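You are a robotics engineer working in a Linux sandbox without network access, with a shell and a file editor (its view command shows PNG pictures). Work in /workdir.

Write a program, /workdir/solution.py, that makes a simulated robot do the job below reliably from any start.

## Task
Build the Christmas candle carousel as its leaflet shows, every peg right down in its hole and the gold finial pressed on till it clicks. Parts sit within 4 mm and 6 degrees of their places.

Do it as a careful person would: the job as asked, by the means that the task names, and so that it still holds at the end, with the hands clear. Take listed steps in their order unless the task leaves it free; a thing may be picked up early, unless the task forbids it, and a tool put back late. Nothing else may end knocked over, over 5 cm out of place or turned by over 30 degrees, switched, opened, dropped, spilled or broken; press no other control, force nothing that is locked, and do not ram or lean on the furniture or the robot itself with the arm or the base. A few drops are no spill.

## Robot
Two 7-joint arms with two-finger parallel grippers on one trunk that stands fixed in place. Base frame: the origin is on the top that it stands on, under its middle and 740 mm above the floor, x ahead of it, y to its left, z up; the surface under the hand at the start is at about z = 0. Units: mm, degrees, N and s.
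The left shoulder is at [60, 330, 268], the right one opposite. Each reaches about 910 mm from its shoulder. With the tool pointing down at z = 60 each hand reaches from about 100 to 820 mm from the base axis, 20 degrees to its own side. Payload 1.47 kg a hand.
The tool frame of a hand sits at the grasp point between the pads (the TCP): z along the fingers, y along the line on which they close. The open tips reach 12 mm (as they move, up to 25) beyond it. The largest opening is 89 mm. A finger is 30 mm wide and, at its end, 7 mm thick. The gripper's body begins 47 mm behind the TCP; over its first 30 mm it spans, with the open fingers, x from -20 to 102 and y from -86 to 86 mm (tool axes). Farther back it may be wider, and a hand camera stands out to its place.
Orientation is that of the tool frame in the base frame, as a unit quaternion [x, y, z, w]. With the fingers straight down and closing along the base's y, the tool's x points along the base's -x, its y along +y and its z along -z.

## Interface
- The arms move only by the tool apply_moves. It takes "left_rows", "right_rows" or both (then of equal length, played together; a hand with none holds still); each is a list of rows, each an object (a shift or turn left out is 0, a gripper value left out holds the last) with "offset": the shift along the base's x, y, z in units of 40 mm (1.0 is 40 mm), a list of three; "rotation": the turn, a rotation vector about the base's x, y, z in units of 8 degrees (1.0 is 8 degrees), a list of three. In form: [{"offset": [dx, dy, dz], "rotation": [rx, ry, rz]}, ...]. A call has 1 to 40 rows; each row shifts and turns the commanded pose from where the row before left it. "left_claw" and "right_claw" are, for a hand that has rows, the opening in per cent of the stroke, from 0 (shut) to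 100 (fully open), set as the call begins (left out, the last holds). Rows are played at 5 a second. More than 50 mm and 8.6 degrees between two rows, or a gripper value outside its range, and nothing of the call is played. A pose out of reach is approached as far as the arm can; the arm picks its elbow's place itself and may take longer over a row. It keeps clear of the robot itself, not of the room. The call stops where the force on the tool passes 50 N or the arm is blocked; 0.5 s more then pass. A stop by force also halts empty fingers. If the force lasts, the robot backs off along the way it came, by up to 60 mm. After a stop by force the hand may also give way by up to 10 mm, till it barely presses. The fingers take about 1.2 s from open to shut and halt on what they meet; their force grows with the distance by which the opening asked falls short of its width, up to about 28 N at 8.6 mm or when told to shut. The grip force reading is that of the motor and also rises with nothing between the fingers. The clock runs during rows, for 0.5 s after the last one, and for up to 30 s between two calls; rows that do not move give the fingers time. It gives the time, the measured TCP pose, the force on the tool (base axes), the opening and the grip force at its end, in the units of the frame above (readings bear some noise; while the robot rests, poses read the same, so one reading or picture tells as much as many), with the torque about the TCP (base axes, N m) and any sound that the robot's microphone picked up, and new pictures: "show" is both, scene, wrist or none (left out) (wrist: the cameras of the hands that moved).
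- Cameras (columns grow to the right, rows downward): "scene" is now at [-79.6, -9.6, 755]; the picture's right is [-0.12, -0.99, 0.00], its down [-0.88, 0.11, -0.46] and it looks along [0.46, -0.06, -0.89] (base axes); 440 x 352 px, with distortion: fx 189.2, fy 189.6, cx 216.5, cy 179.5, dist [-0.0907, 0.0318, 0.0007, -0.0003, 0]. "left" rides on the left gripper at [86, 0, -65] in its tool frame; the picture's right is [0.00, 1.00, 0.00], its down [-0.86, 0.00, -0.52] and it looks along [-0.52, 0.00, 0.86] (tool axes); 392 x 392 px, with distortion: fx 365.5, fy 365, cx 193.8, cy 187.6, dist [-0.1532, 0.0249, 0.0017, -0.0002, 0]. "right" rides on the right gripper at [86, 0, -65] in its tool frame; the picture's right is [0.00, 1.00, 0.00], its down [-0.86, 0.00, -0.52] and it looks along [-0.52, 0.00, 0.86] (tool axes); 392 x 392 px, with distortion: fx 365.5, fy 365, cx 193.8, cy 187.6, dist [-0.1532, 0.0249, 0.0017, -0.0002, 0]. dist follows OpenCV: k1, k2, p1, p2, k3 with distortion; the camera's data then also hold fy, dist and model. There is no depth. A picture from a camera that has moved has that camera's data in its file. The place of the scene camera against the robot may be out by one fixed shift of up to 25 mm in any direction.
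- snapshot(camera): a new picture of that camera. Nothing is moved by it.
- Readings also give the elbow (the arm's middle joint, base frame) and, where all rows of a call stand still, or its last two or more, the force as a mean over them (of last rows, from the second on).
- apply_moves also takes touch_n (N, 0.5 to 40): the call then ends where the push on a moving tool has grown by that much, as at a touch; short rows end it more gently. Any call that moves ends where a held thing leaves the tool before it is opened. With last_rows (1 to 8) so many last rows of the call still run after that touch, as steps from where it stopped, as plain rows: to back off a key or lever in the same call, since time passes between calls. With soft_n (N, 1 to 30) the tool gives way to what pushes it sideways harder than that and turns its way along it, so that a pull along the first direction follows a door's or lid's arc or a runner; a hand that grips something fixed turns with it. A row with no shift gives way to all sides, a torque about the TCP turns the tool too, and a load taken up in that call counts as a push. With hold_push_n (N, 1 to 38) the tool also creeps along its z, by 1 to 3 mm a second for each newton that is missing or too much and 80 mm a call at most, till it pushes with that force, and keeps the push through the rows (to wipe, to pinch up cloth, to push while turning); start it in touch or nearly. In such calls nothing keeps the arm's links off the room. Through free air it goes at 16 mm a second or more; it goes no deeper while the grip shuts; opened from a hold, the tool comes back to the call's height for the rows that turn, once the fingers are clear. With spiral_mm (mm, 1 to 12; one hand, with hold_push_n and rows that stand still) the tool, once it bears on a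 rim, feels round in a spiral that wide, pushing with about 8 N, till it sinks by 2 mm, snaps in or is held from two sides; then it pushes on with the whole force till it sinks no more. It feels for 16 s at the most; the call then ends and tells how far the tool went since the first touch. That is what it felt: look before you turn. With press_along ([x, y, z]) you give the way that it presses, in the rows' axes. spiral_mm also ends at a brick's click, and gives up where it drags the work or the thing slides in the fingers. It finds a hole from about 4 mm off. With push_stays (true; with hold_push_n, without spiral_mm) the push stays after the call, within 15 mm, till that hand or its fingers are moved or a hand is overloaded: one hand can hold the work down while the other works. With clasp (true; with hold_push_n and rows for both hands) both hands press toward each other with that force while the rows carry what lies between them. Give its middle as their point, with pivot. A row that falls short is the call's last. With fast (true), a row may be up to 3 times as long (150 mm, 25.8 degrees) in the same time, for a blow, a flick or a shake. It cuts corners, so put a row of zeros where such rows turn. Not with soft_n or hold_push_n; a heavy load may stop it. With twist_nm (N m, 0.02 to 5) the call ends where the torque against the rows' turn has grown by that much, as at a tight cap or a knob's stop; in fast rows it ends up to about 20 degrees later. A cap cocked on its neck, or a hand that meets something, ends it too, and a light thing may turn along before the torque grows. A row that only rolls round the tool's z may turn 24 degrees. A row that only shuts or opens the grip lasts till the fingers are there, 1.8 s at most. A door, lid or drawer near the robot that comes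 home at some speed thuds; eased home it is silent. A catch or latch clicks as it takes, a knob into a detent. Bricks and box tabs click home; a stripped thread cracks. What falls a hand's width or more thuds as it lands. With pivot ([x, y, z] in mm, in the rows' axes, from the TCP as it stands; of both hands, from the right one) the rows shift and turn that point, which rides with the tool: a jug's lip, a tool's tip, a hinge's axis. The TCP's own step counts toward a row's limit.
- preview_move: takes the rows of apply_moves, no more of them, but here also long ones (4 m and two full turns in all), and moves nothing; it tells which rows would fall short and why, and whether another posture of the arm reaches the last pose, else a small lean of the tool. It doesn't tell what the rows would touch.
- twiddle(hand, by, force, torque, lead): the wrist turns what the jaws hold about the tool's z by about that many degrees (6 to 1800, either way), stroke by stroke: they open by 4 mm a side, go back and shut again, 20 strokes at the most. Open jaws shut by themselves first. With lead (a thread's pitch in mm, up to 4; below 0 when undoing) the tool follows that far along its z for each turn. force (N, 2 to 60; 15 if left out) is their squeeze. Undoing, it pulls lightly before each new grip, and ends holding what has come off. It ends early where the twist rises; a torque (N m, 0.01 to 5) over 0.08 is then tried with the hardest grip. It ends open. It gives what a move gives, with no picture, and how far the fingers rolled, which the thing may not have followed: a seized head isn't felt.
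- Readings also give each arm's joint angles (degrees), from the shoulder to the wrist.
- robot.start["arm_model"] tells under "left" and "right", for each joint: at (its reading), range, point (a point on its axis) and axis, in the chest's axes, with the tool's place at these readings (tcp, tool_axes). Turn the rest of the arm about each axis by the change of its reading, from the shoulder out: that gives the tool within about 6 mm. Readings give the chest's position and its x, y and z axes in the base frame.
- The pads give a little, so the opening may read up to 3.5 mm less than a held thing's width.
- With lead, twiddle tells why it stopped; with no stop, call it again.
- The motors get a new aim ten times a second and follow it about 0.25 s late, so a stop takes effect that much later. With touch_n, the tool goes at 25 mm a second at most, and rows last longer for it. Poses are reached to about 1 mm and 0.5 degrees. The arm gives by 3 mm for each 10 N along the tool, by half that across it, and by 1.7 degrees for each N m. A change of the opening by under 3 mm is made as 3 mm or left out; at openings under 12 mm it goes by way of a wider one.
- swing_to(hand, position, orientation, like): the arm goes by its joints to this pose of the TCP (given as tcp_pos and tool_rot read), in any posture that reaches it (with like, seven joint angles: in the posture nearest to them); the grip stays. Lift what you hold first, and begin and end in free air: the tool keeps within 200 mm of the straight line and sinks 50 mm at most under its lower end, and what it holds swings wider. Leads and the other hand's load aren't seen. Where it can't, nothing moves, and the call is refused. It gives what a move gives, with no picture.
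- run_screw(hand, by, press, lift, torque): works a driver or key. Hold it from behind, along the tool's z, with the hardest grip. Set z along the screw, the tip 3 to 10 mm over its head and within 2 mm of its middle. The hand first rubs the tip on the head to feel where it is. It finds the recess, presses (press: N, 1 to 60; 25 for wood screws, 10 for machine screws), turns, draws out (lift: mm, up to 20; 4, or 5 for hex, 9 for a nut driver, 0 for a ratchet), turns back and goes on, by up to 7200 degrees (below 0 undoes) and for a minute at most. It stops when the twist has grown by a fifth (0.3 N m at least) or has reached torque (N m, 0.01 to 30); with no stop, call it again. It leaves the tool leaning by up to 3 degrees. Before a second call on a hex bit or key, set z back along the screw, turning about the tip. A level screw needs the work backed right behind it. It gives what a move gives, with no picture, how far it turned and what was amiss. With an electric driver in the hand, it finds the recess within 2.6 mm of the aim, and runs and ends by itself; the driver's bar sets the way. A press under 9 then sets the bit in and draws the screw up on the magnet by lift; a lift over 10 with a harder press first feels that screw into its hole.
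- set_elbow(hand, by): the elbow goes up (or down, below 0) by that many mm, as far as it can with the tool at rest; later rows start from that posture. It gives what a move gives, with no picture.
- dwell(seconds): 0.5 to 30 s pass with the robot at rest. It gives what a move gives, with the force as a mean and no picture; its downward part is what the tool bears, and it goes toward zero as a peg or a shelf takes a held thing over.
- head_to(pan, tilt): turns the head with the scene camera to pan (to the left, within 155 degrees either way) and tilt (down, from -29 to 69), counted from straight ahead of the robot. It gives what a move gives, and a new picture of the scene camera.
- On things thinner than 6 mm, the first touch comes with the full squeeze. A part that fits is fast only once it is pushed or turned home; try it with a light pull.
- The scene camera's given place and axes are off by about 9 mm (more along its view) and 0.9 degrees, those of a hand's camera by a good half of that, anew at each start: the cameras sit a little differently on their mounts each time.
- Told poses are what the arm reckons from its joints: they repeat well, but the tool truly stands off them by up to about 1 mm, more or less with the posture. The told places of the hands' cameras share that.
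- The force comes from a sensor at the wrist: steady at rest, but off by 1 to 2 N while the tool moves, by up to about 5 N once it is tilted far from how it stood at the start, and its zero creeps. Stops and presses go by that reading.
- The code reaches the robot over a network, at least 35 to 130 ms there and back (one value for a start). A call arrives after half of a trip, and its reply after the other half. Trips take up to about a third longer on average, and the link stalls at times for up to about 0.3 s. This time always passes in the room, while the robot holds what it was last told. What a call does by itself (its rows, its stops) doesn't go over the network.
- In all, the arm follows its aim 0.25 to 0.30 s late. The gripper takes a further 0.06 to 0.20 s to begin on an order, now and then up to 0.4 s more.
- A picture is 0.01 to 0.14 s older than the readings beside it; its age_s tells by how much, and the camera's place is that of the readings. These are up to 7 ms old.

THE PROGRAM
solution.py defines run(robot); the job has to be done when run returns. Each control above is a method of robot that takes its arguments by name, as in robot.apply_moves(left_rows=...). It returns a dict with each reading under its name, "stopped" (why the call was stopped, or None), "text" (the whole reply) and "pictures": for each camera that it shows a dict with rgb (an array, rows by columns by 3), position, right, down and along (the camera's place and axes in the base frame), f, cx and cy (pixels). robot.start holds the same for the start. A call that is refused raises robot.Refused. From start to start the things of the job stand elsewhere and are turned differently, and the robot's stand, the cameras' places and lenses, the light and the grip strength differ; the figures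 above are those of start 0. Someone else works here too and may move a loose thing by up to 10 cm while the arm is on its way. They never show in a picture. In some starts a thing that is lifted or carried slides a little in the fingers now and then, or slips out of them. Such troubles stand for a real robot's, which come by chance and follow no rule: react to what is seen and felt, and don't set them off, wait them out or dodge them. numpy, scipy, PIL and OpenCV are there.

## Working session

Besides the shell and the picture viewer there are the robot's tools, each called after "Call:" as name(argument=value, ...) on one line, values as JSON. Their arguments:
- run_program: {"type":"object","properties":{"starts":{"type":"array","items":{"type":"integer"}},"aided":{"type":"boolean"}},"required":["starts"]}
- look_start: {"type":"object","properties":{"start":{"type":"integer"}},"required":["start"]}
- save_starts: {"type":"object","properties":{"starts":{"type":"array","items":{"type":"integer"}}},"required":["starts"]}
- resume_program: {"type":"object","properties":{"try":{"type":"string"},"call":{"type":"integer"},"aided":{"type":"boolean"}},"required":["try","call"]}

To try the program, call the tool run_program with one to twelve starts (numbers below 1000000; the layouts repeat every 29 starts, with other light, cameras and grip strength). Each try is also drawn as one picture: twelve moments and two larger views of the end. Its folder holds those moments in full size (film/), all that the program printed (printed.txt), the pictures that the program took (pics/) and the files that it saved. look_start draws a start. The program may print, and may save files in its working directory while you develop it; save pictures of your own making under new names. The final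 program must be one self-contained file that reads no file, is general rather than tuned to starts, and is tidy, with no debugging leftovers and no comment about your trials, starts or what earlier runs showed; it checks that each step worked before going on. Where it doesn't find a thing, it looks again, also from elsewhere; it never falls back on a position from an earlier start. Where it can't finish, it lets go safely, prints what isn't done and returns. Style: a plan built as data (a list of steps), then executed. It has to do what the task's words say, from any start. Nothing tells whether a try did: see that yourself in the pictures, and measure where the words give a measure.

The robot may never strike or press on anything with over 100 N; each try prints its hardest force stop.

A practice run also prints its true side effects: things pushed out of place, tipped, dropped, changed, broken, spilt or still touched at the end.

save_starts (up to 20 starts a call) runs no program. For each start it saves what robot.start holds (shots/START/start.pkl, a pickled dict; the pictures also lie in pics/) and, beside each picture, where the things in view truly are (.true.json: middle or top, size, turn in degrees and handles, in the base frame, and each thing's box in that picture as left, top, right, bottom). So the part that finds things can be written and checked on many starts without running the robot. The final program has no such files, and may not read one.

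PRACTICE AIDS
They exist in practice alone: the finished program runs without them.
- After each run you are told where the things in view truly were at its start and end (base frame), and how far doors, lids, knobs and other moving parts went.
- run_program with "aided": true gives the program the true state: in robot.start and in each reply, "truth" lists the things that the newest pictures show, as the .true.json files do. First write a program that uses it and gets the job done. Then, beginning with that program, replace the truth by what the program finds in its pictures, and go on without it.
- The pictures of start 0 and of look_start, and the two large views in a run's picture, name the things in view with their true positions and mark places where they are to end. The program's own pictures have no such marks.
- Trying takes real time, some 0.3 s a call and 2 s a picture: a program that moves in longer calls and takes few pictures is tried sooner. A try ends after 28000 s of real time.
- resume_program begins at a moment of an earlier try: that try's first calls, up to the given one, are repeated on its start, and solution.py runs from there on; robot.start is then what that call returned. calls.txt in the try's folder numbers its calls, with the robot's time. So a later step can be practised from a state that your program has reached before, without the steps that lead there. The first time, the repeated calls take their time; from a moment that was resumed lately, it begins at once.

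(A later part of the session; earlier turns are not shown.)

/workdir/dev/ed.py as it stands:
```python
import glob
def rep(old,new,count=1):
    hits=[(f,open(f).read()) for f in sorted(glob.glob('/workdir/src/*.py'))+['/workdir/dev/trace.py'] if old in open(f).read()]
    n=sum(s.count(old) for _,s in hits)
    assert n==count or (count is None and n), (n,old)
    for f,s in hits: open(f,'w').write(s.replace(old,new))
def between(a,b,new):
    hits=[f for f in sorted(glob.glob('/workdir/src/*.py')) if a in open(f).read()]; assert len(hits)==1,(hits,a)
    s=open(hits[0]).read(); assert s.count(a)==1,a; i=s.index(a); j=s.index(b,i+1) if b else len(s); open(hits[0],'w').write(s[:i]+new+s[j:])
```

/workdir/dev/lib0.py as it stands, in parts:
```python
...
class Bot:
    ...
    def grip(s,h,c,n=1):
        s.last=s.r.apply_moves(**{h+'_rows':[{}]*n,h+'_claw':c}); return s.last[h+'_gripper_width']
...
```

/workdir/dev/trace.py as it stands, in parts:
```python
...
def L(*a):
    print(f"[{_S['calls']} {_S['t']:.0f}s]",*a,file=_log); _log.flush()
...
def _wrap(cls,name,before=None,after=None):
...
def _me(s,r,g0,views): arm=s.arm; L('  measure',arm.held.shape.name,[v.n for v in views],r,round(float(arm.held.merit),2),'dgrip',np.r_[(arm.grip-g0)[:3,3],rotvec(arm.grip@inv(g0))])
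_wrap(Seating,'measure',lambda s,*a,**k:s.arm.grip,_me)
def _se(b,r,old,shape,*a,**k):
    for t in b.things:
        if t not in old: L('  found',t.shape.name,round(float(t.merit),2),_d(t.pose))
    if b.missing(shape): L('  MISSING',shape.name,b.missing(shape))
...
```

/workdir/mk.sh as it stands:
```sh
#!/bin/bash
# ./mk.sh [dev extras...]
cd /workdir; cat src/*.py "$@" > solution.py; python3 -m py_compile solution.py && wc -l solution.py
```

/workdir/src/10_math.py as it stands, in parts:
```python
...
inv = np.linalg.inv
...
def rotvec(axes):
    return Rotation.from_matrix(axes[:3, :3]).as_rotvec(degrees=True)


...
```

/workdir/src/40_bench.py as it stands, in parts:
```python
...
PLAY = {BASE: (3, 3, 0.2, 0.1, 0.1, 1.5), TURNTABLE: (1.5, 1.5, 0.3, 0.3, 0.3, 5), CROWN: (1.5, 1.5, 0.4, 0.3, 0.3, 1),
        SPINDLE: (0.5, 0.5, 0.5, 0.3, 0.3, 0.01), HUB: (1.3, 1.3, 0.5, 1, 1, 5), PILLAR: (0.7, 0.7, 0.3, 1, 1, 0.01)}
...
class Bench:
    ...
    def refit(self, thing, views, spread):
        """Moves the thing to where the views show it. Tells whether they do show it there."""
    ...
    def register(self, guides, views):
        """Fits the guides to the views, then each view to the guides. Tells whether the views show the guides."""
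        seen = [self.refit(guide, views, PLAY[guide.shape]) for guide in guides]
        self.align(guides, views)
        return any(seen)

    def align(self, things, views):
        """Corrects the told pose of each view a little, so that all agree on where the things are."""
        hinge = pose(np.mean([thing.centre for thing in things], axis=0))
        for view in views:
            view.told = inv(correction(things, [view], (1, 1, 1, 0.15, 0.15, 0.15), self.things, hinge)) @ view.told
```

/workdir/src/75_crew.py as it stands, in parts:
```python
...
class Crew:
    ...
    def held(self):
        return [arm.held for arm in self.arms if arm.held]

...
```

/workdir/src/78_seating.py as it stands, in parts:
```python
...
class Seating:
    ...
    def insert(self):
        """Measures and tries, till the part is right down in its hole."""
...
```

```bash
cd /workdir && cat src/75_crew.py src/77_handover.py
```

```text
# ---------------------------------------------------------------- both arms: getting about and looking

class Crew:
    """Both arms. One works at a time; the other rests aside or lends its camera."""

    def __init__(self, robot, bench):
        readings = dict(robot.start)
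        self.bench = bench
        self.arms = left, right = [Arm(robot, readings, hand) for hand in HANDS]
        left.other, right.other = right, left
        self.surveyed = False

    @property
    def held(self):
        return [arm.held for arm in self.arms if arm.held]

    def space(self, arm, without=(), other_postures=None, besides=()):
        things = [thing for thing in (*self.bench.obstacles, *besides) if thing not in (arm.held, *without)]
        postures = [arm.other.joints] if other_postures is None else other_postures
        return Space(arm, things, np.array(postures), floor=75.0 if self.surveyed else 205.0)

    def rise(self):
        """Leaves the start for the rest postures, above anything that may stand on the mat."""
        for arm in self.arms:
            arm.glide(shift(min(arm.tool[0, 3], 380), arm.tool[1, 3], 420) @ DOWN)
        self.park(*sorted(self.arms, key=lambda arm: -abs(arm.tool[1, 3])))

    def park(self, *arms):
        """Takes the arms to their rest postures. Where one is hemmed in, either of them makes room."""
        for arm, _ in product(arms, range(6)):
            if not arm.resting:
                for find, one in product((Space.way_to_rest, Space.detour_to_rest, Space.way_aside), (arm, arm.other)):
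                    way = None if one.resting else find(self.space(one))
                    if way:
                        one.travel(way)
                        break
        if not all(arm.resting for arm in arms):
            raise Trouble("an arm found no way back to its rest")

    def withdraw(self, arm):
        """Draws a hand out from among the things: upwards with a load, else back along its fingers."""
        for _ in range(6):
            if self.space(arm).carries(arm.joints[None], 6):
                break
            arm.glide(shift(z=30) @ arm.tool if arm.held else arm.tool @ shift(z=-30), 5, touch_n=8)

    def go(self, arm, stops):
        """Takes the arm to the first stop, fit to go on through the others."""
        if not arm.other.held:
            self.park(arm.other)
        way = self.space(arm).way(stops)
        if way is None:
            self.park(arm)
            way = self.space(arm).way(stops)
        arm.travel(way or [])
        if way is None or not arm.reaches(*stops[1:]):
            arm.tried.append(stops[1])
            raise Trouble(f"the {arm.hand} arm found no free way")

    def view_from(self, arm, tools, other_postures=None):
        """A list with the view from the first of the tool poses that the arm can get to, if any."""
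        space = self.space(arm, other_postures=other_postures)
        for tool in tools:
            way = space.way([tool]) if space.gap(moved(tool, gripper(round(arm.opening)).cloud)) > 22 else None
            if way:
                arm.travel(way)
                return [arm.look()]
        return []

    def overview(self, arm, x, y):
        """A list with a view of the mat round this place."""
        self.park(arm.other)
        self.open(arm)
        heading = SIDE[arm.hand] * np.interp(SIDE[arm.hand] * y, (330, 570), (0, 40 if x < 300 else 10))
        pitch = np.interp(x, (190, 420, 600), (8 if abs(heading) > 20 else -5, 15, 25))
        options = product((0, -50, 50), (0, -10, 10, 20), (0, 20, -20, 40, -40))
        return self.view_from(arm, [camera_pose((x, y, 0), 530 + farther, heading + aside, pitch + flatter) @ inv(CAMERA)
                                    for farther, flatter, aside in options])

    def open(self, arm, opening=STROKE):
        """Sets the opening of an empty hand, where there is room for it."""
        if not arm.held:
            if opening > arm.opening + 1.5 and self.space(arm).gap(moved(arm.tool, gripper(round(opening)).cloud)) < 12:
                self.park(arm)
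            arm.set_opening(opening)

    def close_view(self, arm, thing, earlier, guides=(), other_postures=None, distances=(230, 290)):
        """A list with the view that adds the most to what earlier cameras tell about the thing and the guides."""
        hinge = pose((thing.centre + thing.pose[:3, 3]) / 2 if guides else thing.centre)
        space = self.space(arm, other_postures=other_postures)
        subjects = [(one, [other for other in self.bench.things + self.bench.fixtures if other is not one])
                    for one in (thing, *guides)]
        known = [[Trace(camera, one, others, hinge) for camera in earlier] for one, others in subjects]
        hand, ranked = gripper(round(arm.opening)).cloud, []
        for heading, pitch in product(range(0, 360, 15), (45, 60, 75) if guides else (20, 45)):
            for distance in distances:
                tool = camera_pose(hinge[:3, 3], distance, heading, pitch) @ inv(CAMERA)
                points = moved(tool, hand)
                if points[:, 2].min() > 70 and space.gap(points) > 22 and space.postures([tool]):
                    added = [Trace(arm.camera_at(tool), one, others, hinge) for one, others in subjects]
                    cost = doubt(known[0] + added[:1]) + 0.02 * doubt(added[:1])
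                    if guides:
                        cost += doubt(known[-1] + added[-1:]) + 0.02 * doubt(added[1:])
                    ranked.append((cost, tool))
                    break
        return self.view_from(arm, [tool for _, tool in sorted(ranked, key=lambda entry: entry[0])], other_postures)

    def calibrate(self, arm):
        """Finds how the hand's camera sits on its mount, from views of the base. Gives the widest of them."""
        views = []
        for y in (self.bench.middle, 200, -200):
            views = self.overview(arm, 380, y)
            self.bench.search(BASE, views)
            if self.bench.of(BASE):
                break
        else:
            raise Trouble("the base isn't to be seen")
        base, = self.bench.of(BASE)
        above, side = shift(*base.pose[:2, 3], 260), SIDE[arm.hand]
        choices = [[above @ turn("z", (yaw + more) * side) @ DOWN for more in (0, -25, 25)] for yaw in (-20, 70, 160)]
        choices += [[camera_pose(base.centre, distance, heading * side, 31) @ inv(CAMERA) for distance in (420, 470)]
                    for heading in (60, -30, 30, -60, 90, 0)]
        for tools in choices:
            if len(views) < 5:
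                views += self.view_from(arm, tools)
        for _ in range(2):
            sightings = {view: at for view in views if (at := sighting(base, view)) is not None}
            arm.mount[:], miss = mount_from(sightings) if len(sightings) > 2 else (np.eye(4), np.inf)
            if miss > 1 or not self.bench.refit(base, views, (7, 7, 0.1, 0.1, 0.1, 2)) or base.merit < SURE:
                arm.mount[:] = np.eye(4)
                self.bench.forget(base)
                raise Trouble("the views of the base don't agree")
        return views[:1]

    def sweep(self, arm, aside=0.0):
        """Views of the arm's half of the mat."""
        side, middle = SIDE[arm.hand], self.bench.middle
        places = [(420, middle + 15 + 95 * side), (190, 130 * side), (420, middle + 25 + 355 * side), (190, 570 * side)]
        return [view for x, y in places if self.bench.on_mat((x, y - 120 * side))
                for view in self.overview(arm, x + aside, y + aside)]

    def first_survey(self):
        views = []
        for arm in self.arms:
            views += self.calibrate(arm)
            views += self.sweep(arm)
        self.bench.review(views)
        self.surveyed = True

    def survey(self, aside):
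        views = [view for arm in self.arms for view in self.sweep(arm, aside)]
        self.bench.review(views, self.held)

    def look_round(self, place):
        """Views of a place from above and from two sides."""
        arm = self.nearer_arm(place)
        views = self.overview(arm, *place[:2])
        outward = bearing(place - arm.shoulder)
        for side in (-1, 1):
            options = product((400, 470), (32, 20), (80, 50, 110, 20))
            views += self.view_from(arm, [camera_pose((*place[:2], 20), distance, outward + side * aside, pitch) @ inv(CAMERA)
                                          for distance, pitch, aside in options])
        return views

    def look_at_carousel(self):
        """Views of the carousel from three sides, as far as a free hand gets there."""
        base, = self.bench.of(BASE)
        arm, middle = self.nearer_arm(base.centre), np.mean([part.centre for part in (base, *self.bench.riders(base))], axis=0)
        self.park(arm.other)
        self.open(arm)
        views = []
        for aside in (-70, 0, 70):
            options = product((1, 0.7, 0.4), (50, 40, 30), (380, 330))
            views += self.view_from(arm, [
                camera_pose(middle, distance, bearing(middle - arm.shoulder) + share * aside, pitch) @ inv(CAMERA)
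                for share, pitch, distance in options])
        return views

    def nearer_arm(self, point):
        return min(self.arms, key=lambda arm: (bool(arm.held), abs(norm((point - arm.shoulder)[:2]) - 350)))

    def inspect(self, thing):
        """Measures a loose thing from two sides. Tells whether it is still there."""
        arm = self.nearer_arm(thing.centre)
        self.park(arm.other)
        self.open(arm)
        views = self.close_view(arm, thing, [])
        views += self.close_view(arm, thing, views)
        if thing.shape is VANE and not thing.home:
            self.bench.find_top_side(thing, views)
        return self.confirm(thing, views), views

    def gauge(self, arm, views):
        """Finds how the part in the hand sits there. Tells whether the views show it."""
        part, hinge, guesses = arm.held, arm.tool @ shift(z=15), []
        others = [other for other in self.bench.things if other is not part]
        for tilt in (0, -12, 12, -25, 25, -40, 40, -60, 60):
            guess = Thing(part.shape, hinge @ turn("y", tilt) @ inv(hinge) @ part.pose)
            for spread in ((3, 0.8, 4, 2, 5, 2), (1, 0.7, 1, 1, 2, 1)):
                guess.pose = fitted(guess, views, spread, others, hinge)
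            guess.merit = likeness(guess, views, others, 0.7) - abs(tilt) / 400
            guesses.append(guess)
            if guess.merit > GOOD:
                break
        best = max(guesses, key=lambda one: one.merit)
        if best.merit > LIKELY:
            part.pose, part.merit = nearest_twin(part.shape, best.pose, part.pose), best.merit
            arm.grip = inv(arm.tool) @ part.pose
        return best.merit > LIKELY

    def confirm(self, thing, views):
        """Refits a thing and the holders beside it. Tells whether the views show it."""
        for holder in self.bench.of(STAND, RACK):
            if norm(holder.cloud - thing.centre, axis=1).min() < thing.shape.radius + 25:
                self.bench.refit(holder, views, (1, 1, 0.2, 0.1, 0.1, 0.3))
        return self.bench.refit(thing, views, (2, 2, 0.3, 1, 1, 2) if thing.home else looseness(thing, 3))


# ---------------------------------------------------------------- from hand to hand

class Handover:
    """Brings the hands together, so that a vane that one holds by its peg can be taken by its bar."""

    def __init__(self, crew):
        self.crew = crew
        self.giver, = [arm for arm in crew.arms if arm.held]
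        self.taker, self.vane = self.giver.other, self.giver.held

    def free_grasps(self):
        """The firm grasps that the giver's fingers leave room for, the best first."""
        held_by, found = moved(inv(self.giver.grip), fingers(round(self.giver.opening)).cloud), []
        for grasp in firm_grasps(self.vane):
            gap = box_distance(gripper_boxes(grasp.width, grasp.width + 10), moved(inv(grasp.frame), held_by)).min()
            if gap > 1.5:
                found.append(Grasp(grasp.frame, grasp.width, grasp.cost + max(0, 4 - gap)))
        return sorted(found, key=lambda grasp: grasp.cost)

    def offerings(self):
        """The giver's tool poses, the handiest first, that turn the vane's top towards the taker."""
        base, = self.crew.bench.of(BASE)
        side, found = SIDE[self.giver.hand], []
        for *place, heading, roll, end in product((340, 400), (-120, 0, 120), (330, 400), (0, 20), (35, 50, 65, 80), (0, 180)):
            tool = shift(*place) @ turn("z", -side * heading) @ turn("x", side * roll) @ turn("z", end) @ inv(self.giver.grip)
            cost = (angle_between(-tool[:3, 2], UP) ** 2 + roll ** 2) / 50 ** 2 + repetition(self.giver, tool)
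            found.append((cost - min(150, norm(place[:2] - base.centre[:2])) / 300, tool))
        return [tool for _, tool in sorted(found, key=lambda entry: entry[0])]

    def grasp_for(self, posture, grasps):
        """The first of the grasps that the taker can make with the giver in this posture; or None."""
        space = self.crew.space(self.taker, [self.vane], [posture])
        for grasp in grasps:
            tool = self.giver.chain.tool_at(posture) @ self.giver.grip @ grasp.frame
            if space.box_gaps(tool, gripper_boxes(grasp.width, grasp.width + 10))[4:].min() > 12:
                if any(space.strain(one[None]) < 3 for one in space.postures([tool @ shift(z=-BACK_OFF), tool])):
                    return grasp
        return None

    def hold_out(self):
        """Takes the giver to where the taker can get at the vane. Tells whether there was such a place."""
        space, grasps = self.crew.space(self.giver), self.free_grasps()
        for tool in self.offerings() if grasps else ():
            postures = [one for one in space.postures([tool, tool @ shift(z=-BACK_OFF)])
                        if space.strain(one[None]) < 3 and self.grasp_for(one, grasps)]
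            way = space.swung_way(tool, postures)
            if way:
                self.giver.tried.append(tool)
                self.giver.travel(way)
                return True
        return False

    def meet(self):
        """Brings the taker before the vane and measures that. Gives the taker's grasp, or None if it has none."""
        self.crew.park(self.taker)
        if not self.hold_out():
            return None
        self.crew.gauge(self.giver, [self.giver.look()])
        grasp = self.grasp_for(self.giver.joints, self.free_grasps())
        if grasp:
            tool, before = self.vane.pose @ grasp.frame, self.vane.pose
            self.crew.open(self.taker, grasp.width + 10)
            self.crew.go(self.taker, [tool @ shift(z=-BACK_OFF), tool])
            if not self.crew.gauge(self.giver, [self.giver.look(), self.taker.look()]) or max(apart(before, self.vane.pose)) > 9:
                raise Trouble("the vane doesn't sit in the hand as it did")
        return grasp
```

```bash
cd /workdir && cat > tmp/p11.py <<'E'
import sys; sys.path.insert(0,'/workdir/dev')
from ed import *
rep('''        seen = [self.refit(guide, views, PLAY[guide.shape]) for guide in guides]
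        self.align(guides, views)
        return any(seen)
''','''        for _ in range(2):
            seen = [self.refit(guide, views, PLAY[guide.shape]) for guide in guides]
            self.align(guides, views)
            if any(seen):
                return True
        return False
''')
rep('''_wrap(Seating,'measure',lambda s,*a,**k:s.arm.grip,_me)
''','''_wrap(Seating,'measure',lambda s,*a,**k:s.arm.grip,_me)
def _ga(c,r,g0,arm,views): L('  gauge',arm.held.shape.name,[v.n for v in views],r,round(float(arm.held.merit),2),'dgrip',np.r_[(arm.grip-g0)[:3,3],rotvec(arm.grip@inv(g0))])
_wrap(Crew,'gauge',lambda c,arm,v:arm.grip,_ga)
''')
E
python3 tmp/p11.py && ./mk.sh dev/trace.py
```

```text
2747 solution.py
```

Call:
run_program(starts=[6,7,8,10,14,15,18,33,34,38,40,41])

```text
start 6: the program ran to its end; ended at 1518 s after 1504 calls; force stops 0; side effects: none; picture: runs/021_start6/film.png
truly, at the start (base frame, mm): carousel base middle [316.0, -138.0, 21.0], turned -87.0 degrees; round turntable middle [275.0, 50.0, 17.0], turned -86.0 degrees; toadstool middle [154.0, -39.0, 25.0], turned 107.0 degrees; fir tree middle [157.0, -282.0, 32.0], turned -25.0 degrees; fir tree middle [560.0, -257.0, 32.0], turned -114.0 degrees; turned pillar middle [247.0, -288.0, 79.0], turned -90.0 degrees; turned pillar middle [317.0, -288.0, 79.0], turned -90.0 degrees; turned pillar middle [387.0, -289.0, 79.0], turned -90.0 degrees; candle middle [377.0, -341.0, 46.0], turned -90.0 degrees; candle middle [427.0, -341.0, 46.0], turned -90.0 degrees; candle middle [477.0, -341.0, 46.0], turned -90.0 degrees; three-cornered crown middle [356.0, -526.0, 13.0], turned 58.0 degrees; long spindle middle [457.0, -289.0, 95.0], turned -90.0 degrees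; fan hub middle [267.0, 222.0, 12.0], turned 55.0 degrees; fan vane middle [384.0, 372.0, 13.0], turned -66.0 degrees; fan vane middle [417.0, 251.0, 28.0], turned 0.0 degrees
truly, at the end (base frame, mm): carousel base middle [316.0, -138.0, 21.0], turned -87.0 degrees; round turntable middle [316.0, -138.0, 47.0], turned -85.0 degrees; fir tree middle [279.0, -141.0, 64.0], turned 35.0 degrees; fir tree middle [332.0, -105.0, 64.0], turned -108.0 degrees; turned pillar middle [273.0, -73.0, 84.0], turned -88.0 degrees; turned pillar middle [394.0, -134.0, 84.0], turned -86.0 degrees; turned pillar middle [281.0, -208.0, 84.0], turned -87.0 degrees; candle middle [354.0, -61.0, 51.0], turned -56.0 degrees; candle middle [364.0, -210.0, 51.0], turned -57.0 degrees; candle middle [230.0, -143.0, 51.0], turned -27.0 degrees; three-cornered crown middle [306.0, -122.0, 154.0], turned 34.0 degrees; fan hub middle [317.0, -136.0, 202.0], turned 34.0 degrees; fan vane middle [256.0, -107.0, 214.0], turned 154.0 degrees; fan vane middle [312.0, -68.0, 214.0], turned 94.0 degrees; fan vane middle [261.0, -175.0, 215.0], turned -146.0 degrees; fan vane middle [322.0, -204.0, 215.0], turned -86.0 degrees
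the carousel is built

start 7: the program ran to its end; ended at 1699 s after 1548 calls; force stops 0; side effects: none; picture: runs/021_start7/film.png
truly, at the start (base frame, mm): carousel base middle [274.0, -172.0, 21.0], turned 84.0 degrees; round turntable middle [29.0, -118.0, 17.0], turned 92.0 degrees; toadstool middle [256.0, -461.0, 25.0], turned -172.0 degrees; fir tree middle [435.0, -182.0, 32.0], turned -149.0 degrees; fir tree middle [385.0, -419.0, 32.0], turned 178.0 degrees; turned pillar middle [206.0, -335.0, 79.0], turned -87.0 degrees; turned pillar middle [276.0, -332.0, 79.0], turned -87.0 degrees; turned pillar middle [346.0, -328.0, 79.0], turned -87.0 degrees; candle middle [339.0, -381.0, 46.0], turned -87.0 degrees; candle middle [388.0, -378.0, 46.0], turned -87.0 degrees; candle middle [438.0, -376.0, 46.0], turned -87.0 degrees; three-cornered crown middle [243.0, -620.0, 13.0], turned -123.0 degrees; long spindle middle [416.0, -325.0, 95.0], turned -87.0 degrees; fan hub middle [198.0, 279.0, 12.0], turned 123.0 degrees; fan vane middle [372.0, 291.0, 13.0], turned -19.0 degrees; fan vane middle [366.0, 198.0, 28.0], turned 1.0 degrees
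truly, at the end (base frame, mm): carousel base middle [274.0, -172.0, 21.0], turned 84.0 degrees; round turntable middle [274.0, -172.0, 47.0], turned 84.0 degrees; fir tree middle [258.0, -138.0, 64.0], turned -141.0 degrees; turned pillar middle [320.0, -109.0, 84.0], turned -81.0 degrees; turned pillar middle [305.0, -244.0, 84.0], turned -80.0 degrees; turned pillar middle [196.0, -164.0, 84.0], turned -81.0 degrees; candle middle [223.0, -242.0, 51.0], turned -6.0 degrees; candle middle [239.0, -94.0, 51.0], turned -52.0 degrees; three-cornered crown middle [282.0, -190.0, 154.0], turned -157.0 degrees; fan hub middle [276.0, -171.0, 202.0], turned 143.0 degrees; fan vane middle [213.0, -198.0, 215.0], turned -157.0 degrees; fan vane middle [284.0, -103.0, 214.0], turned 83.0 degrees; fan vane middle [221.0, -130.0, 215.0], turned 143.0 degrees; fan vane middle [330.0, -212.0, 214.0], turned -37.0 degrees; fan vane middle [338.0, -144.0, 213.0], turned 23.0 degrees; fan vane middle [268.0, -239.0, 215.0], turned -97.0 degrees
the left arm found no free way
the turntable slipped out of the left hand
the carousel is built

start 8: the program ran to its end; ended at 1552 s after 1510 calls; force stops 0; side effects: none; picture: runs/021_start8/film.png
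truly, at the start (base frame, mm): carousel base middle [326.0, -85.0, 21.0], turned -93.0 degrees; round turntable middle [246.0, 112.0, 17.0], turned 137.0 degrees; toadstool middle [500.0, -140.0, 25.0], turned 81.0 degrees; fir tree middle [485.0, -72.0, 32.0], turned -104.0 degrees; fir tree middle [140.0, -214.0, 32.0], turned 40.0 degrees; turned pillar middle [280.0, -244.0, 79.0], turned -87.0 degrees; turned pillar middle [350.0, -241.0, 79.0], turned -87.0 degrees; turned pillar middle [420.0, -237.0, 79.0], turned -87.0 degrees; candle middle [413.0, -290.0, 46.0], turned -87.0 degrees; candle middle [462.0, -287.0, 46.0], turned -87.0 degrees; candle middle [512.0, -285.0, 46.0], turned -87.0 degrees; three-cornered crown middle [285.0, -488.0, 13.0], turned -122.0 degrees; long spindle middle [490.0, -234.0, 95.0], turned -87.0 degrees; fan hub middle [196.0, 416.0, 12.0], turned 154.0 degrees; fan vane middle [472.0, 412.0, 8.0], turned -98.0 degrees; fan vane middle [80.0, 171.0, 8.0], turned -179.0 degrees
truly, at the end (base frame, mm): carousel base middle [325.0, -84.0, 21.0], turned -93.0 degrees; round turntable middle [324.0, -84.0, 47.0], turned 146.0 degrees; toadstool middle [288.0, -82.0, 57.0], turned 85.0 degrees; turned pillar middle [283.0, -150.0, 84.0], turned -78.0 degrees; turned pillar middle [289.0, -15.0, 84.0], turned -93.0 degrees; candle middle [239.0, -80.0, 51.0], turned -92.0 degrees; candle middle [371.0, -11.0, 51.0], turned -94.0 degrees; three-cornered crown middle [345.0, -85.0, 154.0], turned -93.0 degrees; fan hub middle [326.0, -85.0, 202.0], turned -153.0 degrees; fan vane middle [323.0, -153.0, 214.0], turned -93.0 degrees; fan vane middle [270.0, -47.0, 215.0], turned 147.0 degrees; fan vane middle [383.0, -122.0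, 213.0], turned -33.0 degrees; fan vane middle [387.0, -54.0, 214.0], turned 27.0 degrees; fan vane middle [330.0, -17.0, 214.0], turned 87.0 degrees; fan vane middle [266.0, -116.0, 215.0], turned -153.0 degrees; finial middle [327.0, -84.0, 236.0], turned 111.0 degrees
the hub slipped out of the left hand
the carousel is built

start 10: the program ran to its end; ended at 1461 s after 1352 calls; force stops 0; side effects: none; picture: runs/021_start10/film.png
truly, at the start (base frame, mm): carousel base middle [318.0, 57.0, 21.0], turned -91.0 degrees; round turntable middle [277.0, 281.0, 17.0], turned -98.0 degrees; toadstool middle [159.0, -212.0, 25.0], turned 34.0 degrees; fir tree middle [480.0, 26.0, 32.0], turned 92.0 degrees; fir tree middle [151.0, -16.0, 32.0], turned -155.0 degrees; turned pillar middle [284.0, -102.0, 79.0], turned -89.0 degrees; turned pillar middle [354.0, -101.0, 79.0], turned -89.0 degrees; turned pillar middle [424.0, -100.0, 79.0], turned -89.0 degrees; candle middle [415.0, -152.0, 46.0], turned -89.0 degrees; candle middle [465.0, -152.0, 46.0], turned -89.0 degrees; candle middle [515.0, -151.0, 46.0], turned -89.0 degrees; three-cornered crown middle [428.0, -345.0, 13.0], turned 139.0 degrees; long spindle middle [494.0, -99.0, 95.0], turned -89.0 degrees; fan hub middle [67.0, 209.0, 12.0], turned -60.0 degrees; fan vane middle [236.0, 386.0, 8.0], turned -11.0 degrees; fan vane middle [253.0, 543.0, 8.0], turned -143.0 degrees
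truly, at the end (base frame, mm): carousel base middle [318.0, 57.0, 21.0], turned -91.0 degrees; round turntable middle [319.0, 57.0, 47.0], turned -89.0 degrees; toadstool middle [282.0, 56.0, 57.0], turned 7.0 degrees; fir tree middle [336.0, 89.0, 64.0], turned 91.0 degrees; fir tree middle [338.0, 25.0, 64.0], turned -158.0 degrees; turned pillar middle [278.0, -10.0, 84.0], turned -92.0 degrees; turned pillar middle [281.0, 125.0, 84.0], turned -93.0 degrees; candle middle [232.0, 59.0, 51.0], turned -91.0 degrees; candle middle [363.0, 130.0, 51.0], turned -91.0 degrees; candle middle [360.0, -18.0, 51.0], turned -61.0 degrees; three-cornered crown middle [308.0, 41.0, 154.0], turned 149.0 degrees; long spindle middle [319.0, 57.0, 135.0], turned -94.0 degrees; fan hub middle [320.0, 58.0, 202.0], turned -90.0 degrees; fan vane middle [319.0, -10.0, 215.0], turned -90.0 degrees; fan vane middle [261.0, 93.0, 215.0], turned 150.0 degrees; fan vane middle [260.0, 24.0, 215.0], turned -150.0 degrees
the carousel is built

start 14: the program ran to its end; ended at 1531 s after 1414 calls; force stops 0; side effects: none; picture: runs/021_start14/film.png
truly, at the start (base frame, mm): carousel base middle [320.0, -114.0, 21.0], turned -90.0 degrees; round turntable middle [219.0, 99.0, 17.0], turned -87.0 degrees; toadstool middle [213.0, -395.0, 25.0], turned -111.0 degrees; fir tree middle [179.0, -338.0, 32.0], turned 134.0 degrees; fir tree middle [533.0, -341.0, 32.0], turned 56.0 degrees; turned pillar middle [250.0, -284.0, 79.0], turned -90.0 degrees; turned pillar middle [320.0, -284.0, 79.0], turned -90.0 degrees; turned pillar middle [390.0, -284.0, 79.0], turned -90.0 degrees; candle middle [380.0, -336.0, 46.0], turned -90.0 degrees; candle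 middle [430.0, -336.0, 46.0], turned -90.0 degrees; candle middle [480.0, -336.0, 46.0], turned -90.0 degrees; three-cornered crown middle [397.0, -493.0, 13.0], turned 80.0 degrees; long spindle middle [460.0, -284.0, 95.0], turned -90.0 degrees; fan hub middle [160.0, 222.0, 12.0], turned -95.0 degrees; fan vane middle [503.0, 345.0, 12.0], turned -110.0 degrees; fan vane middle [227.0, 334.0, 8.0], turned -92.0 degrees
truly, at the end (base frame, mm): carousel base middle [320.0, -114.0, 21.0], turned -89.0 degrees; round turntable middle [320.0, -114.0, 47.0], turned -88.0 degrees; fir tree middle [283.0, -115.0, 64.0], turned 180.0 degrees; turned pillar middle [281.0, -46.0, 84.0], turned -89.0 degrees; turned pillar middle [282.0, -182.0, 84.0], turned -90.0 degrees; candle middle [362.0, -38.0, 51.0], turned -59.0 degrees; candle middle [234.0, -114.0, 51.0], turned 17.0 degrees; three-cornered crown middle [310.0, -96.0, 154.0], turned 31.0 degrees; fan hub middle [321.0, -112.0, 202.0], turned -90.0 degrees; fan vane middle [321.0, -179.0, 216.0], turned -90.0 degrees; fan vane middle [262.0, -146.0, 215.0], turned -150.0 degrees; fan vane middle [261.0, -78.0, 214.0], turned 151.0 degrees; fan vane middle [380.0, -145.0, 215.0], turned -30.0 degrees; fan vane middle [320.0, -43.0, 213.0], turned 91.0 degrees; fan vane middle [380.0, -77.0, 213.0], turned 30.0 degrees; finial middle [321.0, -111.0, 236.0], turned 163.0 degrees
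the carousel looks wrong after setting the candle
the carousel is built

start 15: the program ran to its end; ended at 1534 s after 1460 calls; force stops 0; side effects: none; picture: runs/021_start15/film.png
truly, at the start (base frame, mm): carousel base middle [351.0, -178.0, 21.0], turned -92.0 degrees; round turntable middle [275.0, 49.0, 17.0], turned -91.0 degrees; toadstool middle [157.0, -200.0, 25.0], turned 105.0 degrees; fir tree middle [150.0, -297.0, 32.0], turned 147.0 degrees; fir tree middle [267.0, -456.0, 12.0], turned 109.0 degrees; turned pillar middle [257.0, -358.0, 79.0], turned -88.0 degrees; turned pillar middle [327.0, -356.0, 79.0], turned -88.0 degrees; turned pillar middle [397.0, -353.0, 79.0], turned -88.0 degrees; candle middle [438.0, -404.0, 46.0], turned -88.0 degrees; candle middle [488.0, -402.0, 46.0], turned -88.0 degrees; three-cornered crown middle [278.0, -583.0, 13.0], turned 12.0 degrees; long spindle middle [467.0, -351.0, 95.0], turned -88.0 degrees; fan hub middle [155.0, -29.0, 12.0], turned 92.0 degrees; fan vane middle [408.0, 241.0, 28.0], turned 1.0 degrees; fan vane middle [195.0, 224.0, 8.0], turned 163.0 degrees; fan vane middle [280.0, 346.0, 8.0], turned 179.0 degrees
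truly, at the end (base frame, mm): carousel base middle [351.0, -178.0, 21.0], turned -92.0 degrees; round turntable middle [351.0, -178.0, 47.0], turned -90.0 degrees; fir tree middle [315.0, -178.0, 64.0], turned -155.0 degrees; turned pillar middle [310.0, -244.0, 84.0], turned -91.0 degrees; turned pillar middle [315.0, -108.0, 84.0], turned -92.0 degrees; candle middle [397.0, -105.0, 51.0], turned -77.0 degrees; candle middle [265.0, -175.0, 51.0], turned 27.0 degrees; three-cornered crown middle [343.0, -160.0, 154.0], turned 28.0 degrees; fan hub middle [353.0, -176.0, 202.0], turned 88.0 degrees; fan vane middle [355.0, -107.0, 213.0], turned 88.0 degrees; fan vane middle [293.0, -207.0, 216.0], turned -152.0 degrees; fan vane middle [351.0, -243.0, 216.0], turned -92.0 degrees; fan vane middle [413.0, -143.0, 213.0], turned 28.0 degrees; fan vane middle [411.0, -211.0, 214.0], turned -32.0 degrees; fan vane middle [295.0, -139.0, 214.0], turned 148.0 degrees; finial middle [353.0, -175.0, 236.0], turned 82.0 degrees
the fir tree slipped out of the right hand
the carousel is built

start 18: the program ran to its end; ended at 1857 s after 1639 calls; force stops 0; side effects: none; picture: runs/021_start18/film.png
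truly, at the start (base frame, mm): carousel base middle [312.0, 31.0, 21.0], turned -81.0 degrees; round turntable middle [83.0, 179.0, 17.0], turned -164.0 degrees; toadstool middle [541.0, -106.0, 25.0], turned 122.0 degrees; fir tree middle [293.0, -271.0, 32.0], turned -118.0 degrees; fir tree middle [166.0, -122.0, 32.0], turned 143.0 degrees; turned pillar middle [270.0, -132.0, 79.0], turned -90.0 degrees; turned pillar middle [340.0, -132.0, 79.0], turned -90.0 degrees; turned pillar middle [410.0, -132.0, 79.0], turned -90.0 degrees; candle middle [400.0, -184.0, 46.0], turned -90.0 degrees; candle middle [450.0, -185.0, 46.0], turned -90.0 degrees; candle middle [500.0, -185.0, 46.0], turned -90.0 degrees; three-cornered crown middle [251.0, -421.0, 13.0], turned 96.0 degrees; long spindle middle [480.0, -133.0, 95.0], turned -90.0 degrees; fan vane middle [383.0, 517.0, 13.0], turned -37.0 degrees; fan vane middle [300.0, 225.0, 8.0], turned -120.0 degrees; fan vane middle [426.0, 355.0, 28.0], turned 6.0 degrees
truly, at the end (base frame, mm): carousel base middle [312.0, 31.0, 21.0], turned -81.0 degrees; round turntable middle [312.0, 31.0, 47.0], turned 157.0 degrees; toadstool middle [334.0, 1.0, 57.0], turned 71.0 degrees; fir tree middle [275.0, 27.0, 64.0], turned -142.0 degrees; fir tree middle [327.0, 65.0, 64.0], turned 150.0 degrees; turned pillar middle [283.0, -42.0, 84.0], turned -95.0 degrees; turned pillar middle [263.0, 92.0, 84.0], turned -97.0 degrees; candle middle [226.0, 18.0, 51.0], turned -97.0 degrees; candle middle [343.0, 112.0, 51.0], turned -81.0 degrees; three-cornered crown middle [300.0, 47.0, 154.0], turned 38.0 degrees; long spindle middle [313.0, 32.0, 135.0], turned -97.0 degrees; fan hub middle [314.0, 32.0, 202.0],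 turned -82.0 degrees; fan vane middle [305.0, 99.0, 214.0], turned 98.0 degrees; fan vane middle [251.0, 58.0, 215.0], turned 158.0 degrees; fan vane middle [324.0, -36.0, 214.0], turned -82.0 degrees; fan vane middle [261.0, -10.0, 215.0], turned -142.0 degrees
the toadstool wasn't where it had been
no hand has room for the next move
no hand has room for the next move
the carousel is built

start 33: the program ran to its end; ended at 1614 s after 1486 calls; force stops 0; side effects: none; picture: runs/021_start33/film.png
truly, at the start (base frame, mm): carousel base middle [335.0, 187.0, 21.0], turned -94.0 degrees; round turntable middle [266.0, 384.0, 17.0], turned -83.0 degrees; toadstool middle [167.0, -45.0, 25.0], turned -18.0 degrees; fir tree middle [184.0, 143.0, 32.0], turned 96.0 degrees; fir tree middle [157.0, 28.0, 32.0], turned -161.0 degrees; turned pillar middle [257.0, -29.0, 79.0], turned -80.0 degrees; turned pillar middle [326.0, -17.0, 79.0], turned -80.0 degrees; turned pillar middle [394.0, -4.0, 79.0], turned -80.0 degrees; candle middle [394.0, -57.0, 46.0], turned -80.0 degrees; candle middle [443.0, -49.0, 46.0], turned -80.0 degrees; candle middle [492.0, -40.0, 46.0], turned -80.0 degrees; three-cornered crown middle [370.0, -250.0, 13.0], turned -140.0 degrees; long spindle middle [463.0, 8.0, 95.0], turned -80.0 degrees; fan hub middle [293.0, 492.0, 12.0], turned 175.0 degrees; fan vane middle [255.0, 587.0, 8.0], turned 134.0 degrees; fan vane middle [506.0, 667.0, 8.0], turned -32.0 degrees
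truly, at the end (base frame, mm): carousel base middle [335.0, 187.0, 21.0], turned -94.0 degrees; round turntable middle [335.0, 187.0, 47.0], turned -95.0 degrees; fir tree middle [351.0, 153.0, 64.0], turned 99.0 degrees; fir tree middle [298.0, 190.0, 64.0], turned -167.0 degrees; turned pillar middle [291.0, 123.0, 84.0], turned -83.0 degrees; turned pillar middle [413.0, 181.0, 84.0], turned -79.0 degrees; turned pillar middle [301.0, 257.0, 84.0], turned -80.0 degrees; candle middle [249.0, 194.0, 51.0], turned -79.0 degrees; candle middle [372.0, 109.0, 51.0], turned -79.0 degrees; three-cornered crown middle [354.0, 186.0, 154.0], turned -94.0 degrees; long spindle middle [335.0, 188.0, 135.0], turned -78.0 degrees; fan hub middle [335.0, 189.0, 202.0], turned 146.0 degrees; fan vane middle [274.0, 159.0, 215.0], turned -154.0 degrees; fan vane middle [330.0, 121.0, 215.0], turned -94.0 degrees; fan vane middle [391.0, 150.0, 215.0], turned -34.0 degrees; fan vane middle [396.0, 219.0, 214.0], turned 26.0 degrees
the crown slipped out of the right hand
the carousel is built

start 34: the program ran to its end; ended at 1482 s after 1399 calls; force stops 0; side effects: none; picture: runs/021_start34/film.png
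truly, at the start (base frame, mm): carousel base middle [344.0, 195.0, 21.0], turned -89.0 degrees; round turntable middle [270.0, 397.0, 17.0], turned -80.0 degrees; toadstool middle [185.0, -31.0, 25.0], turned -84.0 degrees; fir tree middle [503.0, 134.0, 32.0], turned -153.0 degrees; fir tree middle [293.0, -88.0, 12.0], turned 1.0 degrees; turned pillar middle [252.0, 24.0, 79.0], turned -87.0 degrees; turned pillar middle [322.0, 27.0, 79.0], turned -87.0 degrees; turned pillar middle [392.0, 31.0, 79.0], turned -87.0 degrees; candle middle [384.0, -22.0, 46.0], turned -87.0 degrees; candle middle [434.0, -19.0, 46.0], turned -87.0 degrees; candle middle [484.0, -17.0, 46.0], turned -87.0 degrees; three-cornered crown middle [313.0, -233.0, 13.0], turned 126.0 degrees; long spindle middle [461.0, 34.0, 95.0], turned -87.0 degrees; fan hub middle [150.0, 249.0, 12.0], turned 148.0 degrees; fan vane middle [472.0, 666.0, 8.0], turned -8.0 degrees; fan vane middle [417.0, 551.0, 28.0], turned 0.0 degrees
truly, at the end (base frame, mm): carousel base middle [344.0, 195.0, 21.0], turned -89.0 degrees; round turntable middle [343.0, 195.0, 47.0], turned -89.0 degrees; fir tree middle [362.0, 164.0, 64.0], turned 178.0 degrees; fir tree middle [306.0, 194.0, 64.0], turned 91.0 degrees; turned pillar middle [422.0, 196.0, 84.0], turned -90.0 degrees; turned pillar middle [305.0, 127.0, 84.0], turned -89.0 degrees; turned pillar middle [304.0, 262.0, 84.0], turned -90.0 degrees; candle middle [258.0, 194.0, 51.0], turned -90.0 degrees; candle middle [388.0, 121.0, 51.0], turned -74.0 degrees; three-cornered crown middle [334.0, 213.0, 154.0], turned 31.0 degrees; long spindle middle [344.0, 196.0, 135.0], turned -90.0 degrees; fan hub middle [345.0, 197.0, 202.0], turned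 151.0 degrees; fan vane middle [286.0, 230.0, 215.0], turned 151.0 degrees; fan vane middle [405.0, 164.0, 214.0], turned -29.0 degrees; fan vane middle [287.0, 162.0, 215.0], turned -149.0 degrees; fan vane middle [404.0, 232.0, 213.0], turned 31.0 degrees
the carousel is built

start 38: the program ran to its end; ended at 1376 s after 1421 calls; force stops 0; side effects: none; picture: runs/021_start38/film.png
truly, at the start (base frame, mm): carousel base middle [361.0, 158.0, 21.0], turned -91.0 degrees; round turntable middle [247.0, 346.0, 17.0], turned 73.0 degrees; toadstool middle [529.0, -113.0, 25.0], turned -67.0 degrees; fir tree middle [190.0, 160.0, 32.0], turned 90.0 degrees; fir tree middle [553.0, 8.0, 32.0], turned 84.0 degrees; turned pillar middle [212.0, -20.0, 79.0], turned -88.0 degrees; turned pillar middle [282.0, -18.0, 79.0], turned -88.0 degrees; turned pillar middle [352.0, -16.0, 79.0], turned -88.0 degrees; candle middle [344.0, -68.0, 46.0], turned -88.0 degrees; candle middle [394.0, -67.0, 46.0], turned -88.0 degrees; candle middle [444.0, -65.0, 46.0], turned -88.0 degrees; three-cornered crown middle [235.0, -232.0, 13.0], turned -100.0 degrees; long spindle middle [422.0, -14.0, 95.0], turned -88.0 degrees; fan hub middle [285.0, 582.0, 12.0], turned 157.0 degrees; fan vane middle [403.0, 694.0, 8.0], turned 13.0 degrees; fan vane middle [95.0, 522.0, 8.0], turned 121.0 degrees
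truly, at the end (base frame, mm): carousel base middle [361.0, 158.0, 21.0], turned -91.0 degrees; round turntable middle [361.0, 158.0, 47.0], turned 29.0 degrees; toadstool middle [380.0, 189.0, 57.0], turned -65.0 degrees; fir tree middle [324.0, 158.0, 64.0], turned 90.0 degrees; fir tree middle [379.0, 126.0, 64.0], turned 74.0 degrees; turned pillar middle [321.0, 91.0, 84.0], turned -91.0 degrees; turned pillar middle [323.0, 226.0, 84.0], turned -91.0 degrees; candle middle [275.0, 159.0, 51.0], turned -91.0 degrees; candle middle [404.0, 83.0, 51.0], turned -76.0 degrees; three-cornered crown middle [382.0, 158.0, 154.0], turned -91.0 degrees; long spindle middle [362.0, 158.0, 135.0], turned -95.0 degrees; fan hub middle [362.0, 159.0, 202.0], turned 149.0 degrees; fan vane middle [302.0, 126.0, 215.0], turned -151.0 degrees; fan vane middle [303.0, 194.0, 214.0], turned 149.0 degrees; fan vane middle [361.0, 91.0, 215.0], turned -91.0 degrees; fan vane middle [363.0, 227.0, 214.0], turned 89.0 degrees
the vane slipped out of the left hand
the carousel is built

start 40: the program ran to its end; ended at 2864 s after 2554 calls; force stops 0; side effects: none; picture: runs/021_start40/film.png
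truly, at the start (base frame, mm): carousel base middle [349.0, 159.0, 21.0], turned -88.0 degrees; round turntable middle [54.0, 601.0, 17.0], turned -74.0 degrees; toadstool middle [222.0, -153.0, 25.0], turned -53.0 degrees; fir tree middle [151.0, 204.0, 32.0], turned 175.0 degrees; fir tree middle [569.0, -71.0, 32.0], turned 70.0 degrees; turned pillar middle [209.0, -11.0, 79.0], turned -93.0 degrees; turned pillar middle [279.0, -15.0, 79.0], turned -93.0 degrees; turned pillar middle [349.0, -18.0, 79.0], turned -93.0 degrees; candle middle [337.0, -70.0, 46.0], turned -93.0 degrees; candle middle [387.0, -72.0, 46.0], turned -93.0 degrees; candle middle [437.0, -75.0, 46.0], turned -93.0 degrees; three-cornered crown middle [389.0, -250.0, 13.0], turned 50.0 degrees; long spindle middle [419.0, -22.0, 95.0], turned -93.0 degrees; fan vane middle [521.0, 675.0, 8.0], turned -39.0 degrees; fan vane middle [427.0, 528.0, 28.0], turned 2.0 degrees; fan vane middle [428.0, 474.0, 28.0], turned 2.0 degrees
truly, at the end (base frame, mm): carousel base middle [345.0, 158.0, 21.0], turned -90.0 degrees; round turntable middle [345.0, 158.0, 47.0], turned -90.0 degrees; toadstool middle [363.0, 190.0, 57.0], turned -45.0 degrees; fir tree middle [363.0, 126.0, 64.0], turned -163.0 degrees; fir tree middle [308.0, 158.0, 64.0], turned 68.0 degrees; turned pillar middle [534.0, 92.0, 21.0], turned -107.0 degrees; turned pillar middle [306.0, 225.0, 84.0], turned -44.0 degrees; turned pillar middle [307.0, 90.0, 84.0], turned 25.0 degrees; candle middle [388.0, 84.0, 51.0], turned -114.0 degrees; candle middle [258.0, 158.0, 51.0], turned -101.0 degrees; candle middle [387.0, 233.0, 51.0], turned -16.0 degrees; three-cornered crown middle [492.0, 129.0, 28.0], turned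 -148.0 degrees; long spindle middle [255.0, 430.0, 6.0], turned 114.0 degrees; fan hub middle [121.0, 117.0, 29.0], turned -110.0 degrees; fan vane middle [521.0, 675.0, 8.0], turned -39.0 degrees; fan vane middle [164.0, 172.0, 24.0], turned 68.0 degrees
the carousel isn't as it was
the pillar won't go in
the pillar slipped out of the right hand
the carousel looks wrong after setting the pillar
the pillar won't go in
the pillar won't go in
the carousel looks wrong after setting the pillar
the fingers didn't get round the pillar
the fingers didn't get round the pillar
the fingers didn't get round the pillar
not done: setting 3 x pillar on the base, setting 1 x crown on the base, setting 1 x spindle on the crown, setting 1 x hub on the spindle, setting 1 x finial on the hub, pressing the finial home, setting 6 x vane on the hub, lining up the hub, the last check

start 41: the program ran to its end; ended at 1341 s after 1320 calls; force stops 0; side effects: none; picture: runs/021_start41/film.png
truly, at the start (base frame, mm): carousel base middle [330.0, -125.0, 21.0], turned -90.0 degrees; round turntable middle [124.0, 7.0, 17.0], turned 13.0 degrees; toadstool middle [186.0, -180.0, 25.0], turned 109.0 degrees; fir tree middle [499.0, -425.0, 32.0], turned -67.0 degrees; fir tree middle [480.0, -63.0, 32.0], turned 78.0 degrees; turned pillar middle [256.0, -267.0, 79.0], turned -95.0 degrees; turned pillar middle [326.0, -273.0, 79.0], turned -95.0 degrees; turned pillar middle [396.0, -278.0, 79.0], turned -95.0 degrees; candle middle [382.0, -329.0, 46.0], turned -95.0 degrees; candle middle [431.0, -333.0, 46.0], turned -95.0 degrees; candle middle [481.0, -338.0, 46.0], turned -95.0 degrees; three-cornered crown middle [177.0, -518.0, 13.0], turned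 -6.0 degrees; long spindle middle [466.0, -284.0, 95.0], turned -95.0 degrees; fan hub middle [230.0, 280.0, 12.0], turned -62.0 degrees; fan vane middle [248.0, 60.0, 8.0], turned -122.0 degrees; fan vane middle [444.0, 245.0, 28.0], turned 0.0 degrees
truly, at the end (base frame, mm): carousel base middle [330.0, -125.0, 21.0], turned -90.0 degrees; round turntable middle [330.0, -125.0, 47.0], turned 29.0 degrees; toadstool middle [293.0, -124.0, 57.0], turned 106.0 degrees; turned pillar middle [291.0, -58.0, 84.0], turned -91.0 degrees; turned pillar middle [291.0, -193.0, 84.0], turned -88.0 degrees; turned pillar middle [408.0, -125.0, 84.0], turned -90.0 degrees; candle middle [373.0, -50.0, 51.0], turned -60.0 degrees; candle middle [244.0, -125.0, 51.0], turned -60.0 degrees; candle middle [373.0, -199.0, 51.0], turned -75.0 degrees; three-cornered crown middle [321.0, -108.0, 154.0], turned 30.0 degrees; fan hub middle [332.0, -125.0, 202.0], turned -90.0 degrees; fan vane middle [332.0, -193.0, 215.0], turned -90.0 degrees; fan vane middle [332.0, -57.0, 214.0], turned 90.0 degrees; fan vane middle [391.0, -159.0, 214.0], turned -30.0 degrees; fan vane middle [391.0, -91.0, 214.0], turned 30.0 degrees; fan vane middle [273.0, -90.0, 215.0], turned 150.0 degrees
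the carousel is built
```

```bash
cd /workdir
cp -r src src_bak2; cat dev/lg.sh; grep -E 'SEATED|TROUBLE|REFUSED|SOUND|CRASH|AUDIT|FALLEN' runs/021_start40/log.txt | cut -c1-220 | head -70
```

```text
#!/bin/bash
# lg.sh RUN c0 c1 [exclude-regex]
awk -F'[][ ]' -v a=$2 -v b=$3 '$2>=a && $2<=b' /workdir/runs/$1/log.txt | grep -v "  look [0-9]" | grep -Ev "${4:-zzzz}" | sed -E "s/ +/ /g; s/\[ /[/g; s/ [0-9]+s\]/]/; s/\{'touch_n': ([0-9.]+)\}/t\1/; s/ \((left|right) hand\): the force on the tool cha.*//; s/insert\///" | cut -c1-${W:-130}
[67 158s] SEATED turntable [-0.3, -0.1, 0.0, 0.1, -0.1, 0.0] 0.86 yaw 0.4
[100 218s] SEATED fir tree [-0.0, -0.0, 0.2, 0.0, 0.4, 0.0] 0.88 parent yaw -1.4
[129 274s] SEATED fir tree [0.2, -0.1, 0.1, 0.2, -0.3, 0.0] 0.9 parent yaw -1.3
[163 334s] SEATED toadstool [0.4, 0.3, 0.0, 0.1, -0.4, 0.0] 0.84 parent yaw -2.9
[234 474s] SEATED pillar [-0.2, -0.3, -0.3, -0.1, -0.0, -0.0] 0.84
[264 525s] SEATED pillar [0.5, -0.5, -0.5, -0.1, -0.1, 0.0] 0.86
[295 581s] SEATED pillar [0.4, -0.1, -1.2, -0.0, -0.0, 0.0] 0.85
[328 642s] SEATED candle [-0.0, -0.0, -0.5, 0.2, -0.1, -0.0] 0.88
[358 694s] SEATED candle [0.3, 0.1, 0.4, -0.2, -0.2, -0.0] 0.86
[390 758s] SEATED candle [-0.1, -0.6, 0.0, -0.6, -0.1, -0.0] 0.9
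[423 820s] SEATED crown [0.5, -0.2, -0.5, -0.2, -0.2, 0.1] 0.81 yaw 0.1
[453 884s] SEATED spindle [0.6, 0.8, -0.4, 0.1, -0.4, 0.0] 0.78
[493 954s] SEATED hub [0.2, -0.3, 0.4, 0.3, 0.1, -0.0] 0.8 yaw 2.5
[535 1031s] SEATED finial [-0.4, 0.1, 1.5, 0.0, 0.5, -0.0] 0.73 parent yaw 1.9
[552 1054s] SOUND {'heard': 'snap'} press_home/press
[583 1109s] SEATED vane [0.4, 0.3, 0.1, -1.2, 0.3, 0.2] 0.9 yaw -4.4 parent yaw -4.7
[613 1159s] TROUBLE Trouble("the carousel isn't as it was") at ['advance', 'add_part', 'fit_in', 'insert']
[616 1167s] SOUND {'heard': 'pop, thud, thud, thud'} recover/audit/look_at_carousel/park/travel/swing
[623 1182s] FALLEN ['pillar', 'pillar', 'pillar', 'crown', 'hub', 'vane', 'finial'] [128, 129, 130]
[636 1244s] SOUND {'heard': 'thud'} recover/audit/relocate/look_again/survey/sweep/overview/view_from/travel/glide
[720 1542s] AUDIT False [0.4]
[846 1778s] TROUBLE Trouble("the pillar won't go in") at ['advance', 'add_part', 'fit_in', 'insert']
[858 1801s] AUDIT True [-1.3]
[880 1844s] SEATED pillar [0.8, -0.2, 1.1, -0.3, -0.2, -0.0] 0.83
[896 1897s] TROUBLE Trouble('the pillar slipped out of the right hand') at ['advance', 'add_part', 'relay', 'take', 'glide', '<genexpr>', 'play', 'call']
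[946 2009s] SEATED pillar [0.2, 0.0, 0.1, 0.0, 0.0, 0.0] 0.86
[1020 2212s] TROUBLE Trouble('the carousel looks wrong after setting the pillar') at ['advance', 'add_part', 'fit_in', 'release']
[1033 2242s] FALLEN ['pillar'] [237, 238, 239]
[1040 2259s] AUDIT False [-0.8]
[1145 2424s] TROUBLE Trouble("the pillar won't go in") at ['advance', 'add_part', 'fit_in', 'insert']
[1156 2447s] AUDIT True [-1.1]
[1254 2594s] TROUBLE Trouble("the pillar won't go in") at ['advance', 'add_part', 'fit_in', 'insert']
[1268 2621s] AUDIT True [-0.9]
[1301 2682s] TROUBLE Trouble('the carousel looks wrong after setting the pillar') at ['advance', 'add_part', 'fit_in', 'release']
[1309 2700s] FALLEN ['pillar'] [299, 300, 301]
[1316 2716s] AUDIT False [-0.8]
[1332 2768s] TROUBLE Trouble("the fingers didn't get round the pillar") at ['advance', 'add_part', 'fit_in', 'take', 'get_hold', 'shut_on']
[1351 2814s] TROUBLE Trouble("the fingers didn't get round the pillar") at ['advance', 'add_part', 'fit_in', 'take', 'get_hold', 'shut_on']
[1369 2859s] TROUBLE Trouble("the fingers didn't get round the pillar") at ['advance', 'add_part', 'fit_in', 'take', 'get_hold', 'shut_on']
```

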